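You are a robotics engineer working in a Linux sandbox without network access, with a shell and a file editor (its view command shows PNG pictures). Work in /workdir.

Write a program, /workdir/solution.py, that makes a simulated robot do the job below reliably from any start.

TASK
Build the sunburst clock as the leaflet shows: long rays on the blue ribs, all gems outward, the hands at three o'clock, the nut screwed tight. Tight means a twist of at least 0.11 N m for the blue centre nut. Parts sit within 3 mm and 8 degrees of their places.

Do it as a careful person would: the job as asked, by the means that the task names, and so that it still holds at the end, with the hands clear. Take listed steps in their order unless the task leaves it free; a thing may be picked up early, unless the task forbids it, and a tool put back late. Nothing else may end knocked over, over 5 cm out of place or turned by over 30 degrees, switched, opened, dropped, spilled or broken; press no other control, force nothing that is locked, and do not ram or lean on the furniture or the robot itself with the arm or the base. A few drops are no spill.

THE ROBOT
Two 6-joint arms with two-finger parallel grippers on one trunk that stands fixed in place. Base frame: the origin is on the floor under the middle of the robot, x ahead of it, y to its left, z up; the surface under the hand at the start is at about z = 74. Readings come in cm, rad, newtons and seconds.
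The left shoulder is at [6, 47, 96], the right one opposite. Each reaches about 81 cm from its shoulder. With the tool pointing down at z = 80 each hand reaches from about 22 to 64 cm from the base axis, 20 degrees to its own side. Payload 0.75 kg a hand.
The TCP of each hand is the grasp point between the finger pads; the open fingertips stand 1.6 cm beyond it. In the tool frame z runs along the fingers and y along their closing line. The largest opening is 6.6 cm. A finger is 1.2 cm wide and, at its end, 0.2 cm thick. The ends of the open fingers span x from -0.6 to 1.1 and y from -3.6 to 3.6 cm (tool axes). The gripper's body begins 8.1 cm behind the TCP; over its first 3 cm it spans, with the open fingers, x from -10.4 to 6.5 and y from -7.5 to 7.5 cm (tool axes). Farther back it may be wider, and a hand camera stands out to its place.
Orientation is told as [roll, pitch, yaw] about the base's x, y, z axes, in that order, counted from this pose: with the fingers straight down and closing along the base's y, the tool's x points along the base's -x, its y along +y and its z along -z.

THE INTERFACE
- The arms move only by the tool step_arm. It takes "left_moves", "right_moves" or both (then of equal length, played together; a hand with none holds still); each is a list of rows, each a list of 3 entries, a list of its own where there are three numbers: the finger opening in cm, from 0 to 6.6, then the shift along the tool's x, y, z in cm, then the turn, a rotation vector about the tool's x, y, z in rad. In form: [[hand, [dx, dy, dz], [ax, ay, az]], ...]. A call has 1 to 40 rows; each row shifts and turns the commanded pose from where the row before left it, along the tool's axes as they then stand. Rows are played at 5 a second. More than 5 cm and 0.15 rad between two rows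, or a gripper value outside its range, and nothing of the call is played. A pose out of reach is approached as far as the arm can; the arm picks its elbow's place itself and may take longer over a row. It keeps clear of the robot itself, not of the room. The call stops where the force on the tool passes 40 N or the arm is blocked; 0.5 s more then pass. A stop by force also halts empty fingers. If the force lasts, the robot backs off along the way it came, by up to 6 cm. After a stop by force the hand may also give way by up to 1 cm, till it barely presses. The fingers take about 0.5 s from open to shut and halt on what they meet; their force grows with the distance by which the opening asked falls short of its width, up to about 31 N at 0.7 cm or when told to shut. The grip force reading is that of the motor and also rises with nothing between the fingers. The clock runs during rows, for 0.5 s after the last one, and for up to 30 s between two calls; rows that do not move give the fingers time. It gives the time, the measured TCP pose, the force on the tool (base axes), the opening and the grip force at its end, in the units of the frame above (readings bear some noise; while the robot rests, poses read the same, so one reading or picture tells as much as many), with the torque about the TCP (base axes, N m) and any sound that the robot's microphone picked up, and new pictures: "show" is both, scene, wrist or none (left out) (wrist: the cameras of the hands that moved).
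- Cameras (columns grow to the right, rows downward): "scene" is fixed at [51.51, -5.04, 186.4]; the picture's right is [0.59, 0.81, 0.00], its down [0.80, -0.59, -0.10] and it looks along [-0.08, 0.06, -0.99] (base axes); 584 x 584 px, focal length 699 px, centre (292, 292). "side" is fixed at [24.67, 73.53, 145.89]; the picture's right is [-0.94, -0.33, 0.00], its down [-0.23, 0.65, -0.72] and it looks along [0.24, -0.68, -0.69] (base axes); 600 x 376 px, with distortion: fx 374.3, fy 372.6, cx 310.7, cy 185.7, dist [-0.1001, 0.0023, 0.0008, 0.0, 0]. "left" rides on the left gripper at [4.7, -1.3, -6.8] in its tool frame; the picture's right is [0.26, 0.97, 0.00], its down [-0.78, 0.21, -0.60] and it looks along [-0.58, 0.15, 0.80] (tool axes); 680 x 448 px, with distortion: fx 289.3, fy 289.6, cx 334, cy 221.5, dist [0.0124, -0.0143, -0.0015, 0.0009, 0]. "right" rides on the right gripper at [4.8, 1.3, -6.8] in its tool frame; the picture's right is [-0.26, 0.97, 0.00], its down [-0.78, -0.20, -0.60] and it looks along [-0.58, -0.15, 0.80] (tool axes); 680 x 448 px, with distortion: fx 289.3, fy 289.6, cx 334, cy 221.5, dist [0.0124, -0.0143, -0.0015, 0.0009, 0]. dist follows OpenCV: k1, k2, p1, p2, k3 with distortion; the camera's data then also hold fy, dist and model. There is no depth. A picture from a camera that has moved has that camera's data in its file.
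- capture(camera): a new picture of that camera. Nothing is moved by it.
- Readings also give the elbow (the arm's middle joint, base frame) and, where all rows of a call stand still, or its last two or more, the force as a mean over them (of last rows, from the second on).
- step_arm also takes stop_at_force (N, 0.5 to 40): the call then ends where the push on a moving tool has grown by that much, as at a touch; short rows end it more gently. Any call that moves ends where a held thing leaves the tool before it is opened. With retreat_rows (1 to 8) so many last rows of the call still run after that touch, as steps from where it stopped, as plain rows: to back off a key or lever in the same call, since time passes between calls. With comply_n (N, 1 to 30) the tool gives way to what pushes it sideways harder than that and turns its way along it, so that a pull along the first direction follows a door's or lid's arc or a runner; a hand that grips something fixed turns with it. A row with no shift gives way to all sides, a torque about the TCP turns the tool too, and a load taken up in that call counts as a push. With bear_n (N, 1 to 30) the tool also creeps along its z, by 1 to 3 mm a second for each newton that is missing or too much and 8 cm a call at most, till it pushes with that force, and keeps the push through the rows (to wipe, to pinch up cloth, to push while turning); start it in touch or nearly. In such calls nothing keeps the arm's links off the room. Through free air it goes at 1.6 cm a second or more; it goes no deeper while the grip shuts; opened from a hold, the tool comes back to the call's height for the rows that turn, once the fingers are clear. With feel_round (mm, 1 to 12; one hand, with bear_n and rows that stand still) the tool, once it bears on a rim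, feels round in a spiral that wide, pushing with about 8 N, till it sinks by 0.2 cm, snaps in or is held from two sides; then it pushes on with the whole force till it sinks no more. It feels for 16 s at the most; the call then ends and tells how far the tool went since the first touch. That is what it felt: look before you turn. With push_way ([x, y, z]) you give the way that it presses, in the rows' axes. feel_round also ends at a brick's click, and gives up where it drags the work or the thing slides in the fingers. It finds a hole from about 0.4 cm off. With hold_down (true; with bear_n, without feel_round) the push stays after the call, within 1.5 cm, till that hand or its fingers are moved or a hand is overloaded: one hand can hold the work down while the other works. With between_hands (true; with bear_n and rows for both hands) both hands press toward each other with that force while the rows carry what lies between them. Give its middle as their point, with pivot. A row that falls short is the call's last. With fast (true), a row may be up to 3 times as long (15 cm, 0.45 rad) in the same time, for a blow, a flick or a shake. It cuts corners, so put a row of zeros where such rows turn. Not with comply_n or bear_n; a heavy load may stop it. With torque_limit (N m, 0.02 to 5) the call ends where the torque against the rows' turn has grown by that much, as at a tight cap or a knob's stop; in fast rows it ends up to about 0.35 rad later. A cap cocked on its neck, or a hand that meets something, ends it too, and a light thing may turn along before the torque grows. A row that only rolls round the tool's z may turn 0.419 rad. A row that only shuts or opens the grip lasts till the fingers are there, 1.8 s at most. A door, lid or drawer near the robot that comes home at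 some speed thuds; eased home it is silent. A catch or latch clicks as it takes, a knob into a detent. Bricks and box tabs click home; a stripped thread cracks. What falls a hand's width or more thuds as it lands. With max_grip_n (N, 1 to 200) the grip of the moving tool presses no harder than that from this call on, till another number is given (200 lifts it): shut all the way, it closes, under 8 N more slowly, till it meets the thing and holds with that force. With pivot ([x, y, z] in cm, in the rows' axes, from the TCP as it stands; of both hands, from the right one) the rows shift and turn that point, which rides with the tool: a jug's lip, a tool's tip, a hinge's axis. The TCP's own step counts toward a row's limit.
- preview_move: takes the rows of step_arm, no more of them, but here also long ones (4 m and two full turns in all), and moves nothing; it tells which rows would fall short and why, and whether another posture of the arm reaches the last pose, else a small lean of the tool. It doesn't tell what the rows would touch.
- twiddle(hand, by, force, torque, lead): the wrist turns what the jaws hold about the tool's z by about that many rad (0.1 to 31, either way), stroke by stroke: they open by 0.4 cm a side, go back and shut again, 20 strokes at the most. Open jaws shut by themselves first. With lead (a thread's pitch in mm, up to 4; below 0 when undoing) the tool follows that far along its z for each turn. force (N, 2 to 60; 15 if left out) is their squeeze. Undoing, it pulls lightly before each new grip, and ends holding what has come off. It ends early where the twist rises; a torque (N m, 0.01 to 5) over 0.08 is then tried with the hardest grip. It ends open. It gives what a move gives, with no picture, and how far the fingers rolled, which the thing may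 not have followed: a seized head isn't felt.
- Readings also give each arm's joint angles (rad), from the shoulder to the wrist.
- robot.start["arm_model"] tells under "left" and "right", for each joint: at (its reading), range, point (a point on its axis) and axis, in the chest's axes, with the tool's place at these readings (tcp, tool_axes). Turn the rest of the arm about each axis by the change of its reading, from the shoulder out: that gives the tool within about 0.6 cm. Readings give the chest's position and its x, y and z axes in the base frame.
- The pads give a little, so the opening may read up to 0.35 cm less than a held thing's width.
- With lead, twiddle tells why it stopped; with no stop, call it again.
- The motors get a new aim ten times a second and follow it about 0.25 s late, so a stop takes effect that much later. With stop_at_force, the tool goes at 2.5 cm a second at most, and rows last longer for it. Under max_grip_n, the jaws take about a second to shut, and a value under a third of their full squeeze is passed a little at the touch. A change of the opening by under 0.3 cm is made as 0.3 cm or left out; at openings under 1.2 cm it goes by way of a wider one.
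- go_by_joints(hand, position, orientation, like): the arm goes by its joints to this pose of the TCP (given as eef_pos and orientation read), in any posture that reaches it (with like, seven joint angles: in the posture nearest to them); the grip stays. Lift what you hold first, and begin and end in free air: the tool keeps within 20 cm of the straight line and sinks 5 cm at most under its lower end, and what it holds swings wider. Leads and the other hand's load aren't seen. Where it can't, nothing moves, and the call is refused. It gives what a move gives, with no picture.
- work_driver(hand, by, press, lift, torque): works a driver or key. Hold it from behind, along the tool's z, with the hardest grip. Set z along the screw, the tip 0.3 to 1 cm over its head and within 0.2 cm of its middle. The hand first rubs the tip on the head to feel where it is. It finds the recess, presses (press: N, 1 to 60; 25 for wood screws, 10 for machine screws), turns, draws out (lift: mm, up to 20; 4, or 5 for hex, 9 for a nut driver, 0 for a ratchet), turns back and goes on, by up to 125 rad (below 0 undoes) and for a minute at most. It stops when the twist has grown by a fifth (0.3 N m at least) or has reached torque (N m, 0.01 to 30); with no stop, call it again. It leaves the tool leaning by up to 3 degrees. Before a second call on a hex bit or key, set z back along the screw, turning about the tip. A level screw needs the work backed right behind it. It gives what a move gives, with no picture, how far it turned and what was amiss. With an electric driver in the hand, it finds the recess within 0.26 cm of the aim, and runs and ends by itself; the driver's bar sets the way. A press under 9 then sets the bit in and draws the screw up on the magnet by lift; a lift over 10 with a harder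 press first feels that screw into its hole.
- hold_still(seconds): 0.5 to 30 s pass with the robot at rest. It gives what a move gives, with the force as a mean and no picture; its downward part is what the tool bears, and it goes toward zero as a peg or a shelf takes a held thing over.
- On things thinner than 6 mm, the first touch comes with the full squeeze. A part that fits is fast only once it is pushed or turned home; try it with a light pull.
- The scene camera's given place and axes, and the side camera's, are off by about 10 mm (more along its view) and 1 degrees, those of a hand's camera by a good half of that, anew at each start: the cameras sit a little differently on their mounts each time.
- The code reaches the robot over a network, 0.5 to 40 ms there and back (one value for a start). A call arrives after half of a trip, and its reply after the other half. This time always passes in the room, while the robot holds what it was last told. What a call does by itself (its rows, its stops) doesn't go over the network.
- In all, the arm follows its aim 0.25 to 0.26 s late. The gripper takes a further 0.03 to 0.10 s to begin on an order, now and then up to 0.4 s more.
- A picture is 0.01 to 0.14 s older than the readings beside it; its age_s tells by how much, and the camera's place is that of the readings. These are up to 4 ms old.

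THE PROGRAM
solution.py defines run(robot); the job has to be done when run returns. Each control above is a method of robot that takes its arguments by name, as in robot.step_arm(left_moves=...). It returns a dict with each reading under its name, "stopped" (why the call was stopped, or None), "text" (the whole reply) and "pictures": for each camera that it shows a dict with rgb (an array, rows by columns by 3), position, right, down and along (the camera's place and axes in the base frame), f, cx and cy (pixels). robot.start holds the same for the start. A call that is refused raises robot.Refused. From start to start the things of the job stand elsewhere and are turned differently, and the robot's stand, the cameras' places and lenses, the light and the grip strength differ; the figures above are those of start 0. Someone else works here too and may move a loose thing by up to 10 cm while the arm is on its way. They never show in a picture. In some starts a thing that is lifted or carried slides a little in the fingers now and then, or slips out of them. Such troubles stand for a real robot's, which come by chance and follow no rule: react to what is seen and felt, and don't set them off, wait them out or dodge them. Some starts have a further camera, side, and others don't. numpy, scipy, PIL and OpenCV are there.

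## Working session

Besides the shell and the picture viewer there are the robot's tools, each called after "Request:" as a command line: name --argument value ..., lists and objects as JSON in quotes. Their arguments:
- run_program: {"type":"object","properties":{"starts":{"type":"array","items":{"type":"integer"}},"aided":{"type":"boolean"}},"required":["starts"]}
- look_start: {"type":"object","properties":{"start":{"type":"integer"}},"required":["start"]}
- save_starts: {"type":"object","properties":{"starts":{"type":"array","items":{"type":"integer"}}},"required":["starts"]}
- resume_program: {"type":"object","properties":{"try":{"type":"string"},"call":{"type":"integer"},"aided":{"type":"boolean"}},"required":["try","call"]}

Start 0 reads:
time: 0.0
left_eef_pos: [38.96, 30.24, 104.31]
left_orientation: [0.007, 0.012, -0.003]
left_wrist_force: [1.0, 0.1, -0.2]
left_ft_torque: [-0.01, 0.05, 0.0]
left_opening: 6.6
left_grip_force: 0.0
left_joint angles: [0.471, 0.045, 0.0, 1.574, -0.002, 1.538, 0.468]
left_elbow: [12.51, 43.68, 125.69]
right_eef_pos: [28.62, -3.66, 106.13]
right_orientation: [-0.014, 0.007, 0.003]
right_wrist_force: [0.0, -0.8, -0.3]
right_ft_torque: [0.03, 0.01, 0.0]
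right_opening: 6.6
right_grip_force: 0.1
right_joint angles: [1.089, 0.52, 0.0, 0.815, 0.0, 1.824, 1.086]
right_elbow: [15.31, -29.19, 119.09]
chest position: [-0.01, -0.03, 95.99]
chest axes: [[1.0, 0.0, 0.0], [0.0, 1.0, 0.0], [0.0, 0.0, 1.0]]
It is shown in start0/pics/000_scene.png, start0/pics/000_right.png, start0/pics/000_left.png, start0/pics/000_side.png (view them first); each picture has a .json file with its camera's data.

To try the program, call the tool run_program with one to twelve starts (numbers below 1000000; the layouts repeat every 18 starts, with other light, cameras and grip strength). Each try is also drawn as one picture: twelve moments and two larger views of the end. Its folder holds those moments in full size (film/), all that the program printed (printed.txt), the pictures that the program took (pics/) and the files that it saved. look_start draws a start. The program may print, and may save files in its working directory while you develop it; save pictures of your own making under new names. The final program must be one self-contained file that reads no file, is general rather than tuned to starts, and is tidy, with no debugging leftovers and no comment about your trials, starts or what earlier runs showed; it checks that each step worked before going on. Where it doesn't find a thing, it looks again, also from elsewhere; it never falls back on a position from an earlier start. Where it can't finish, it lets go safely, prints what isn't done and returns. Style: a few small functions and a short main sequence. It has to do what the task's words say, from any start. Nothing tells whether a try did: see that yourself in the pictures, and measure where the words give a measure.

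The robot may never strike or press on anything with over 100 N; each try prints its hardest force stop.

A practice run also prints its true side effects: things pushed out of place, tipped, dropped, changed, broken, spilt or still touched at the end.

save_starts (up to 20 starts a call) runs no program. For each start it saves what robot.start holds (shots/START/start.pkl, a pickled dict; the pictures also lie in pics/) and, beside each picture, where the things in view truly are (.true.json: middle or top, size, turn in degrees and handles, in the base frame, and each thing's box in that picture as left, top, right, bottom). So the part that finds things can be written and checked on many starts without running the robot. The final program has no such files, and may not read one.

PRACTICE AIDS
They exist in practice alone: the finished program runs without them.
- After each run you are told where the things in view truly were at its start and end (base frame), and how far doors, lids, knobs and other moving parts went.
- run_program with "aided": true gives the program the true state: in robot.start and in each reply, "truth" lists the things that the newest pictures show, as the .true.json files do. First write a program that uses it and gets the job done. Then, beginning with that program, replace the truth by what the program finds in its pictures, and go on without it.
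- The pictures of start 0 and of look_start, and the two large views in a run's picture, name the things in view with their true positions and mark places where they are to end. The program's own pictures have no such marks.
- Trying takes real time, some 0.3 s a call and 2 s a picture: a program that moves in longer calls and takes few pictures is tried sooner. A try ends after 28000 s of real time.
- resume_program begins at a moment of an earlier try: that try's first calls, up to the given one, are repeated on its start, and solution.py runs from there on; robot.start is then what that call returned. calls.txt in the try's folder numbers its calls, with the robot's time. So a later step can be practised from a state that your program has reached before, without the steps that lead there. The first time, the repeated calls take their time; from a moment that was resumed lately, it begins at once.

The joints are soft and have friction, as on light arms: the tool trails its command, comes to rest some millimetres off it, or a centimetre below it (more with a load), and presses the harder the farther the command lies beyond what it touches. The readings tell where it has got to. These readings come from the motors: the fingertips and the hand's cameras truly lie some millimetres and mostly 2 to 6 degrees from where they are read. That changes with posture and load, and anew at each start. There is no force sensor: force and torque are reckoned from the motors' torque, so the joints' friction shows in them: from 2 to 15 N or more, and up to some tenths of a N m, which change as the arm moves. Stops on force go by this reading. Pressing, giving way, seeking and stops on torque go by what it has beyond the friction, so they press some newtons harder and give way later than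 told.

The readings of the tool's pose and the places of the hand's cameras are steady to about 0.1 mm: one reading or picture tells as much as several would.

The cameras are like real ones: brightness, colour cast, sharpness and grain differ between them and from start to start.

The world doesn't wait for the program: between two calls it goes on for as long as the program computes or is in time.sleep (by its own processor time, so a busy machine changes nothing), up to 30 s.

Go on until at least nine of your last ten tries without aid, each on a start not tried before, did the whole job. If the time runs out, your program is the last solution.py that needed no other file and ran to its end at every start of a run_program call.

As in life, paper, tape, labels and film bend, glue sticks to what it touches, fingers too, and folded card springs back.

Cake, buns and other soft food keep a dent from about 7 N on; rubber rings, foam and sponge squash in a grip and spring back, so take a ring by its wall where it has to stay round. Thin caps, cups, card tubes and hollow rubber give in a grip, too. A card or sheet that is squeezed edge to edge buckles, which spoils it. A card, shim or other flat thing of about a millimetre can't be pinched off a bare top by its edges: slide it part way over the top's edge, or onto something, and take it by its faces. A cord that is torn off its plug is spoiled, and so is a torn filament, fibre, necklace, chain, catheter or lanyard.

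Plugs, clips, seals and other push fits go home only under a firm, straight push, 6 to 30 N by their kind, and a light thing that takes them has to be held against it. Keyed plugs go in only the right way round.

```bash
cd /workdir; ls -laR . | head -60; nproc; free -g; python3 -c "import cv2, scipy, numpy; print(cv2.__version__, scipy.__version__, numpy.__version__)"; for f in start0/pics/*.json; do echo $f; cat $f; echo; done
```

```text
.:
total 16
drwxr-xr-x  4 agent agent 4096 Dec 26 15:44 .
drwxr-xr-x 22 root  root  4096 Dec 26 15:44 ..
drwxr-xr-x  2 agent agent 4096 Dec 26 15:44 pics
drwxr-xr-x  3 agent agent 4096 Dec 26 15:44 start0

./pics:
total 8
drwxr-xr-x 2 agent agent 4096 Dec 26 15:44 .
drwxr-xr-x 4 agent agent 4096 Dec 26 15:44 ..

./start0:
total 12
drwxr-xr-x 3 agent agent 4096 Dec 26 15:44 .
drwxr-xr-x 4 agent agent 4096 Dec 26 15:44 ..
drwxr-xr-x 2 agent agent 4096 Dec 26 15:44 pics

./start0/pics:
total 1840
drwxr-xr-x 2 agent agent   4096 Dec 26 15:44 .
drwxr-xr-x 3 agent agent   4096 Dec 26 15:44 ..
-rw-r--r-- 1 agent agent    274 Jan  1  1970 000_left.json
-rw-r--r-- 1 agent agent 405437 Jan  1  1970 000_left.png
-rw-r--r-- 1 agent agent    277 Jan  1  1970 000_right.json
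-rw-r--r-- 1 agent agent 465973 Jan  1  1970 000_right.png
-rw-r--r-- 1 agent agent    193 Jan  1  1970 000_scene.json
-rw-r--r-- 1 agent agent 590731 Jan  1  1970 000_scene.png
-rw-r--r-- 1 agent agent    272 Jan  1  1970 000_side.json
-rw-r--r-- 1 agent agent 392092 Jan  1  1970 000_side.png
2
               total        used        free      shared  buff/cache   available
Mem:               3           0           3           0           0           3
Swap:              0           0           0
4.12.0 1.16.1 2.3.5
start0/pics/000_left.json
{"position": [34.3, 28.81, 111.19], "right": [-0.2539, 0.9672, 0.0099], "down": [0.7838, 0.1997, 0.5879], "along": [0.5666, 0.1571, -0.8088], "f": 289.3, "cx": 334.0, "cy": 221.5, "fy": 289.6, "dist": [0.0124, -0.0143, -0.0015, 0.0009, 0], "model": "radial", "age_s": 0.043}
start0/pics/000_right.json
{"position": [23.89, -2.26, 112.95], "right": [0.2513, 0.9677, -0.0173], "down": [0.7821, -0.1926, 0.5927], "along": [0.5702, -0.1624, -0.8053], "f": 289.3, "cx": 334.0, "cy": 221.5, "fy": 289.6, "dist": [0.0124, -0.0143, -0.0015, 0.0009, 0], "model": "radial", "age_s": 0.017}
start0/pics/000_scene.json
{"position": [51.51, -5.04, 186.4], "right": [0.5931, 0.8051, 0.0], "down": [0.8008, -0.5899, -0.104], "along": [-0.0838, 0.0617, -0.9946], "f": 699.0, "cx": 292.0, "cy": 292.0, "age_s": 0.018}
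start0/pics/000_side.json
{"position": [24.67, 73.53, 145.89], "right": [-0.9445, -0.3284, 0.0], "down": [-0.2268, 0.6522, -0.7233], "along": [0.2376, -0.6832, -0.6905], "f": 374.3, "cx": 310.7, "cy": 185.7, "fy": 372.6, "dist": [-0.1001, 0.0023, 0.0008, 0.0, 0], "model": "radial", "age_s": 0.035}
```

View /workdir/start0/pics/000_scene.png

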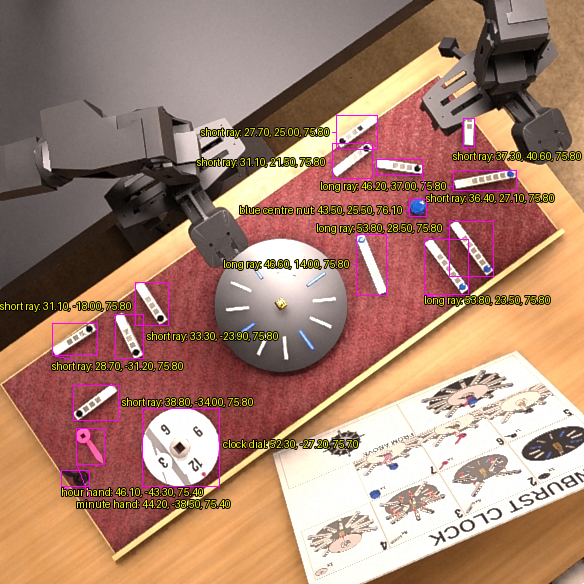

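View /workdir/start0/pics/000_right.png

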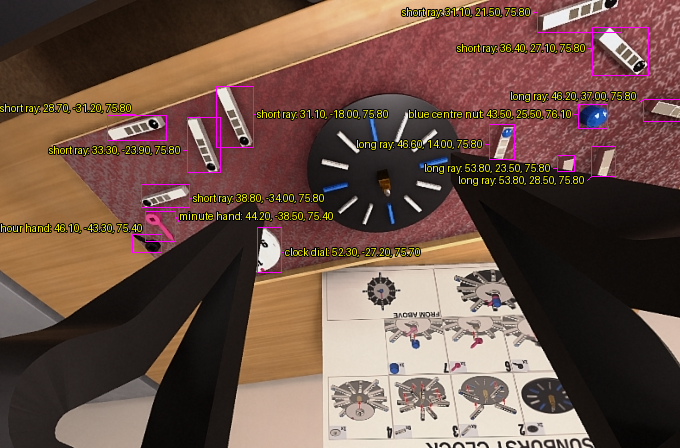

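View /workdir/start0/pics/000_left.png

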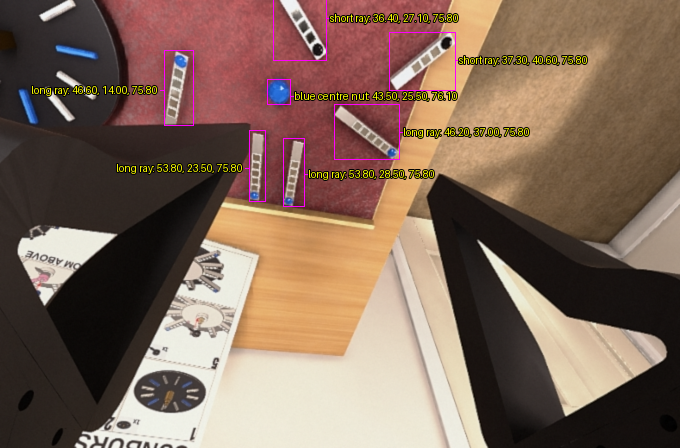

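View /workdir/start0/pics/000_side.png

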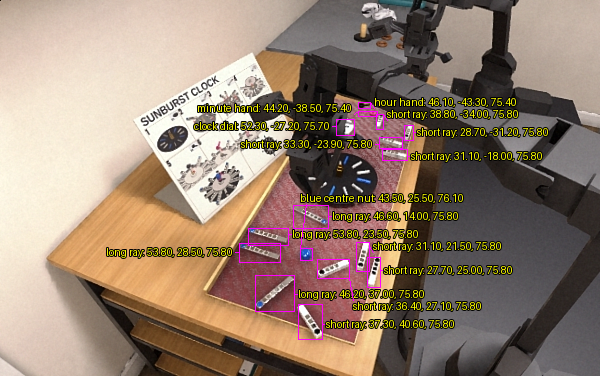

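Request:
save_starts --starts '[0,1,2,3,4,5,6,7,8,9,10,11,12,13,14,15,16,17]'

```text
shots/0: start.pkl, pics/000_scene.true.json, pics/000_right.true.json, pics/000_left.true.json, pics/000_side.true.json
shots/1: start.pkl, pics/000_scene.true.json, pics/000_right.true.json, pics/000_left.true.json, pics/000_side.true.json
shots/2: start.pkl, pics/000_scene.true.json, pics/000_right.true.json, pics/000_left.true.json, pics/000_side.true.json
shots/3: start.pkl, pics/000_scene.true.json, pics/000_right.true.json, pics/000_left.true.json, pics/000_side.true.json
shots/4: start.pkl, pics/000_scene.true.json, pics/000_right.true.json, pics/000_left.true.json, pics/000_side.true.json
shots/5: start.pkl, pics/000_scene.true.json, pics/000_right.true.json, pics/000_left.true.json, pics/000_side.true.json
shots/6: start.pkl, pics/000_scene.true.json, pics/000_right.true.json, pics/000_left.true.json, pics/000_side.true.json
shots/7: start.pkl, pics/000_scene.true.json, pics/000_right.true.json, pics/000_left.true.json, pics/000_side.true.json
shots/8: start.pkl, pics/000_scene.true.json, pics/000_right.true.json, pics/000_left.true.json, pics/000_side.true.json
shots/9: start.pkl, pics/000_scene.true.json, pics/000_right.true.json, pics/000_left.true.json, pics/000_side.true.json
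shots/10: start.pkl, pics/000_scene.true.json, pics/000_right.true.json, pics/000_left.true.json, pics/000_side.true.json
shots/11: start.pkl, pics/000_scene.true.json, pics/000_right.true.json, pics/000_left.true.json, pics/000_side.true.json
shots/12: start.pkl, pics/000_scene.true.json, pics/000_right.true.json, pics/000_left.true.json, pics/000_side.true.json
shots/13: start.pkl, pics/000_scene.true.json, pics/000_right.true.json, pics/000_left.true.json, pics/000_side.true.json
shots/14: start.pkl, pics/000_scene.true.json, pics/000_right.true.json, pics/000_left.true.json, pics/000_side.true.json
shots/15: start.pkl, pics/000_scene.true.json, pics/000_right.true.json, pics/000_left.true.json, pics/000_side.true.json
shots/16: start.pkl, pics/000_scene.true.json, pics/000_right.true.json, pics/000_left.true.json, pics/000_side.true.json
shots/17: start.pkl, pics/000_scene.true.json, pics/000_right.true.json, pics/000_left.true.json, pics/000_side.true.json
```

```bash
cd /workdir; ls -la shots/0 shots/0/pics; cat shots/0/pics/000_scene.true.json; echo; python3 -c "
import pickle
s=pickle.load(open('shots/0/start.pkl','rb'))
for k,v in s.items():
    if k=='pictures':
        for c,p in v.items(): print(c,{a:(b if a!='rgb' else b.shape) for a,b in p.items()})
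    else: print(k,':',v)
"
```

```text
shots/0:
total 3464
drwxr-xr-x  3 agent agent    4096 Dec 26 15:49 .
drwxr-xr-x 20 agent agent    4096 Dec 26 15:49 ..
drwxr-xr-x  2 agent agent    4096 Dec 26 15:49 pics
-rw-r--r--  1 agent agent 3533159 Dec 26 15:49 start.pkl

shots/0/pics:
total 1852
drwxr-xr-x 2 agent agent   4096 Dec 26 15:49 .
drwxr-xr-x 3 agent agent   4096 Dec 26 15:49 ..
-rw-r--r-- 1 agent agent    274 Jan  1  1970 000_left.json
-rw-r--r-- 1 agent agent 411546 Jan  1  1970 000_left.png
-rw-r--r-- 1 agent agent   2332 Jan  1  1970 000_left.true.json
-rw-r--r-- 1 agent agent    277 Jan  1  1970 000_right.json
-rw-r--r-- 1 agent agent 458804 Jan  1  1970 000_right.png
-rw-r--r-- 1 agent agent   2535 Jan  1  1970 000_right.true.json
-rw-r--r-- 1 agent agent    193 Jan  1  1970 000_scene.json
-rw-r--r-- 1 agent agent 586651 Jan  1  1970 000_scene.png
-rw-r--r-- 1 agent agent   2592 Jan  1  1970 000_scene.true.json
-rw-r--r-- 1 agent agent    272 Jan  1  1970 000_side.json
-rw-r--r-- 1 agent agent 387090 Jan  1  1970 000_side.png
-rw-r--r-- 1 agent agent   2598 Jan  1  1970 000_side.true.json
{"time_s": 0.0, "things": [{"name": "long ray", "centre": [46.2, 37.0, 75.8], "size": [1.3, 9.8, 1.5], "yaw": -25.0, "tilt": 0, "foot_top_z": [75.0, 76.5], "box": [453, 170, 516, 190]}, {"name": "short ray", "centre": [38.8, -34.0, 75.8], "size": [1.3, 7.3, 1.5], "yaw": -179.0, "tilt": 0, "foot_top_z": [75.0, 76.5], "box": [73, 385, 118, 420]}, {"name": "short ray", "centre": [28.7, -31.2, 75.8], "size": [1.3, 7.3, 1.5], "yaw": -2.0, "tilt": 0, "foot_top_z": [75.0, 76.5], "box": [52, 323, 97, 355]}, {"name": "long ray", "centre": [53.8, 28.5, 75.8], "size": [1.3, 9.8, 1.5], "yaw": -91.0, "tilt": 0, "foot_top_z": [75.0, 76.5], "box": [449, 221, 493, 276]}, {"name": "short ray",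 "centre": [33.3, -23.9, 75.8], "size": [1.3, 7.3, 1.5], "yaw": -99.0, "tilt": 0, "foot_top_z": [75.0, 76.5], "box": [115, 314, 143, 358]}, {"name": "short ray", "centre": [31.1, -18.0, 75.8], "size": [1.3, 7.3, 1.5], "yaw": -92.0, "tilt": 0, "foot_top_z": [75.0, 76.5], "box": [135, 282, 168, 325]}, {"name": "long ray", "centre": [53.8, 23.5, 75.8], "size": [1.3, 9.8, 1.5], "yaw": -90.0, "tilt": 0, "foot_top_z": [75.0, 76.5], "box": [424, 239, 468, 294]}, {"name": "short ray", "centre": [37.3, 40.6, 75.8], "size": [1.3, 7.3, 1.5], "yaw": 51.0, "tilt": 0, "foot_top_z": [75.0, 76.5], "box": [463, 118, 474, 147]}, {"name": "short ray", "centre": [36.4, 27.1, 75.8], "size": [1.3, 7.3, 1.5], "yaw": -44.0, "tilt": 0, "foot_top_z": [75.0, 76.5], "box": [376, 159, 422, 175]}, {"name": "long ray", "centre": [46.6, 14.0, 75.8], "size": [1.3, 9.8, 1.5], "yaw": 76.0, "tilt": 0, "foot_top_z": [75.0, 76.5], "box": [356, 234, 386, 295]}, {"name": "short ray", "centre": [27.7, 25.0, 75.8], "size": [1.3, 7.3, 1.5], "yaw": -180.0, "tilt": 0, "foot_top_z": [75.0, 76.5], "box": [336, 115, 377, 149]}, {"name": "short ray", "centre": [31.1, 21.5, 75.8], "size": [1.3, 7.3, 1.5], "yaw": 2.0, "tilt": 0, "foot_top_z": [75.0, 76.5], "box": [332, 143, 372, 178]}, {"name": "clock dial", "centre": [52.3, -27.2, 75.7], "size": [12.0, 12.0, 1.5], "yaw": -84.0, "tilt": 0, "foot_top_z": [75.0, 76.5], "box": [142, 408, 219, 486]}, {"name": "hour hand", "centre": [46.1, -43.3, 75.4], "size": [2.2, 4.7, 0.9], "yaw": 123.0, "tilt": 0, "foot_top_z": [75.0, 75.9], "box": [61, 470, 89, 486]}, {"name": "minute hand", "centre": [44.2, -38.5, 75.4], "size": [2.2, 6.5, 0.9], "yaw": -90.0, "tilt": 0, "foot_top_z": [75.0, 75.9], "box": [76, 428, 104, 464]}, {"name": "blue centre nut", "centre": [43.5, 25.5, 76.1], "size":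 [2.4, 2.4, 2.2], "yaw": -90.0, "tilt": 0, "foot_top_z": [75.0, 77.2], "box": [409, 199, 426, 216]}]}
stopped : None
text : time: 0.0
left_eef_pos: [38.96, 30.24, 104.31]
left_orientation: [0.007, 0.012, -0.003]
left_wrist_force: [1.0, 0.1, -0.2]
left_ft_torque: [-0.01, 0.05, 0.0]
left_opening: 6.6
left_grip_force: 0.0
left_joint angles: [0.471, 0.045, 0.0, 1.574, -0.002, 1.538, 0.468]
left_elbow: [12.51, 43.68, 125.69]
right_eef_pos: [28.62, -3.66, 106.13]
right_orientation: [-0.014, 0.007, 0.003]
right_wrist_force: [0.0, -0.8, -0.3]
right_ft_torque: [0.03, 0.01, 0.0]
right_opening: 6.6
right_grip_force: 0.1
right_joint angles: [1.089, 0.52, 0.0, 0.815, 0.0, 1.824, 1.086]
right_elbow: [15.31, -29.19, 119.09]
chest position: [-0.01, -0.03, 95.99]
chest axes: [[1.0, 0.0, 0.0], [0.0, 1.0, 0.0], [0.0, 0.0, 1.0]]
time : 0.0
left_eef_pos : [38.96, 30.24, 104.31]
left_orientation : [0.007, 0.012, -0.003]
left_wrist_force : [1.0, 0.1, -0.2]
left_ft_torque : [-0.01, 0.05, 0.0]
left_opening : 6.6
left_grip_force : 0.0
left_joint angles : [0.471, 0.045, 0.0, 1.574, -0.002, 1.538, 0.468]
left_elbow : [12.51, 43.68, 125.69]
right_eef_pos : [28.62, -3.66, 106.13]
right_orientation : [-0.014, 0.007, 0.003]
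right_wrist_force : [0.0, -0.8, -0.3]
right_ft_torque : [0.03, 0.01, 0.0]
right_opening : 6.6
right_grip_force : 0.1
right_joint angles : [1.089, 0.52, 0.0, 0.815, 0.0, 1.824, 1.086]
right_elbow : [15.31, -29.19, 119.09]
chest position : [-0.01, -0.03, 95.99]
chest axes : [[1.0, 0.0, 0.0], [0.0, 1.0, 0.0], [0.0, 0.0, 1.0]]
scene {'position': array([ 51.51,  -5.04, 186.4 ]), 'right': array([0.5931, 0.8051, 0.    ]), 'down': array([ 0.8008, -0.5899, -0.104 ]), 'along': array([-0.0838,  0.0617, -0.9946]), 'f': 699.0, 'cx': 292.0, 'cy': 292.0, 'age_s': 0.018, 'rgb': (584, 584, 3)}
right {'position': array([ 23.89,  -2.26, 112.95]), 'right': array([ 0.2513,  0.9677, -0.0173]), 'down': array([ 0.7821, -0.1926,  0.5927]), 'along': array([ 0.5702, -0.1624, -0.8053]), 'f': 289.3, 'cx': 334.0, 'cy': 221.5, 'fy': 289.6, 'dist': array([ 0.0124, -0.0143, -0.0015,  0.0009,  0.    ]), 'model': 'radial', 'age_s': 0.017, 'rgb': (448, 680, 3)}
left {'position': array([ 34.3 ,  28.81, 111.19]), 'right': array([-0.2539,  0.9672,  0.0099]), 'down': array([0.7838, 0.1997, 0.5879]), 'along': array([ 0.5666,  0.1571, -0.8088]), 'f': 289.3, 'cx': 334.0, 'cy': 221.5, 'fy': 289.6, 'dist': array([ 0.0124, -0.0143, -0.0015,  0.0009,  0.    ]), 'model': 'radial', 'age_s': 0.043, 'rgb': (448, 680, 3)}
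side {'position': array([ 24.67,  73.53, 145.89]), 'right': array([-0.9445, -0.3284,  0.    ]), 'down': array([-0.2268,  0.6522, -0.7233]), 'along': array([ 0.2376, -0.6832, -0.6905]), 'f': 374.3, 'cx': 310.7, 'cy': 185.7, 'fy': 372.6, 'dist': array([-0.1001,  0.0023,  0.0008,  0.    ,  0.    ]), 'model': 'radial', 'age_s': 0.035, 'rgb': (376, 600, 3)}
arm_model : {'left': {'at': [0.47072, 0.04485, 0.0, 1.57341, -0.00122, 1.53798, 0.46722], 'range': [[-3.05433, 3.05433], [-1.81514, 1.22173], [0.0, 0.0], [0.03491, 3.10669], [-3.05433, 3.05433], [-1.8326, 2.19911], [-3.05433, 3.05433]], 'point': [[6.0, 47.0, -4.8], [6.0, 47.0, 0.0], [6.0, 47.0, 0.0], [12.5, 43.69, 29.7], [30.3, 34.63, 28.75], [39.21, 30.1, 28.28], [39.07, 30.18, 17.8]], 'axis': [[0.0, 0.0, -1.0], [0.4536, 0.8912, 0.0], [0.0, 0.0, 0.0], [0.4536, 0.8912, 0.0], [-0.8902, 0.453, 0.0475], [0.4536, 0.8912, 0.0012], [0.0126, -0.0078, 0.9999]], 'slides': [False, False, False, False, False, False, False], 'tcp': [38.96, 30.26, 8.31], 'tool_axes': [[-0.9999, 0.0028, 0.0119], [0.0028, 1.0, 0.0078], [-0.0118, 0.0078, -0.9999]]}, 'right': {'at': [1.08961, 0.51958, 0.0, 0.81524, 0.00052, 1.82352, 1.0849], 'range': [[-3.05433, 3.05433], [-1.81514, 1.22173], [0.0, 0.0], [0.03491, 3.10669], [-3.05433, 3.05433], [-1.8326, 2.19911], [-3.05433, 3.05433]], 'point': [[6.0, -47.0, -4.81], [6.0, -47.0, 0.0], [6.0, -47.0, 0.0], [15.28, -29.21, 23.08], [24.28, -11.98, 27.76], [28.78, -3.36, 30.1], [28.7, -3.51, 19.63]], 'axis': [[0.0, 0.0, 1.0], [-0.8865, 0.4628, 0.0], [0.0, 0.0, 0.0], [-0.8865, 0.4628, 0.0], [0.4499, 0.8619, 0.2338], [-0.8865, 0.4626, 0.0006], [-0.0083, -0.0146, -0.9999]], 'slides': [False, False, False, False, False, False, False], 'tcp': [28.63, -3.65, 10.13], 'tool_axes': [[-1.0, -0.0041, 0.0076], [-0.0042, 0.9999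, -0.0146], [-0.0075, -0.0146, -0.9999]]}}
```

```bash
cd /workdir; python3 -c "
import cv2, numpy as np
ims=[cv2.imread(f'shots/{i}/pics/000_scene.png') for i in range(18)]
print([i.shape for i in ims])
ims=[cv2.resize(i,(584,584)) for i in ims]
for k in range(3):
    g=np.vstack([np.hstack(ims[k*6:k*6+3]),np.hstack(ims[k*6+3:k*6+6])])
    cv2.imwrite(f'pics/ov{k}.png',g)
"
```

```text
[(584, 584, 3), (584, 584, 3), (584, 584, 3), (584, 584, 3), (584, 584, 3), (584, 584, 3), (584, 584, 3), (584, 584, 3), (584, 584, 3), (584, 584, 3), (584, 584, 3), (584, 584, 3), (584, 584, 3), (584, 584, 3), (584, 584, 3), (584, 584, 3), (584, 584, 3), (584, 584, 3)]
```

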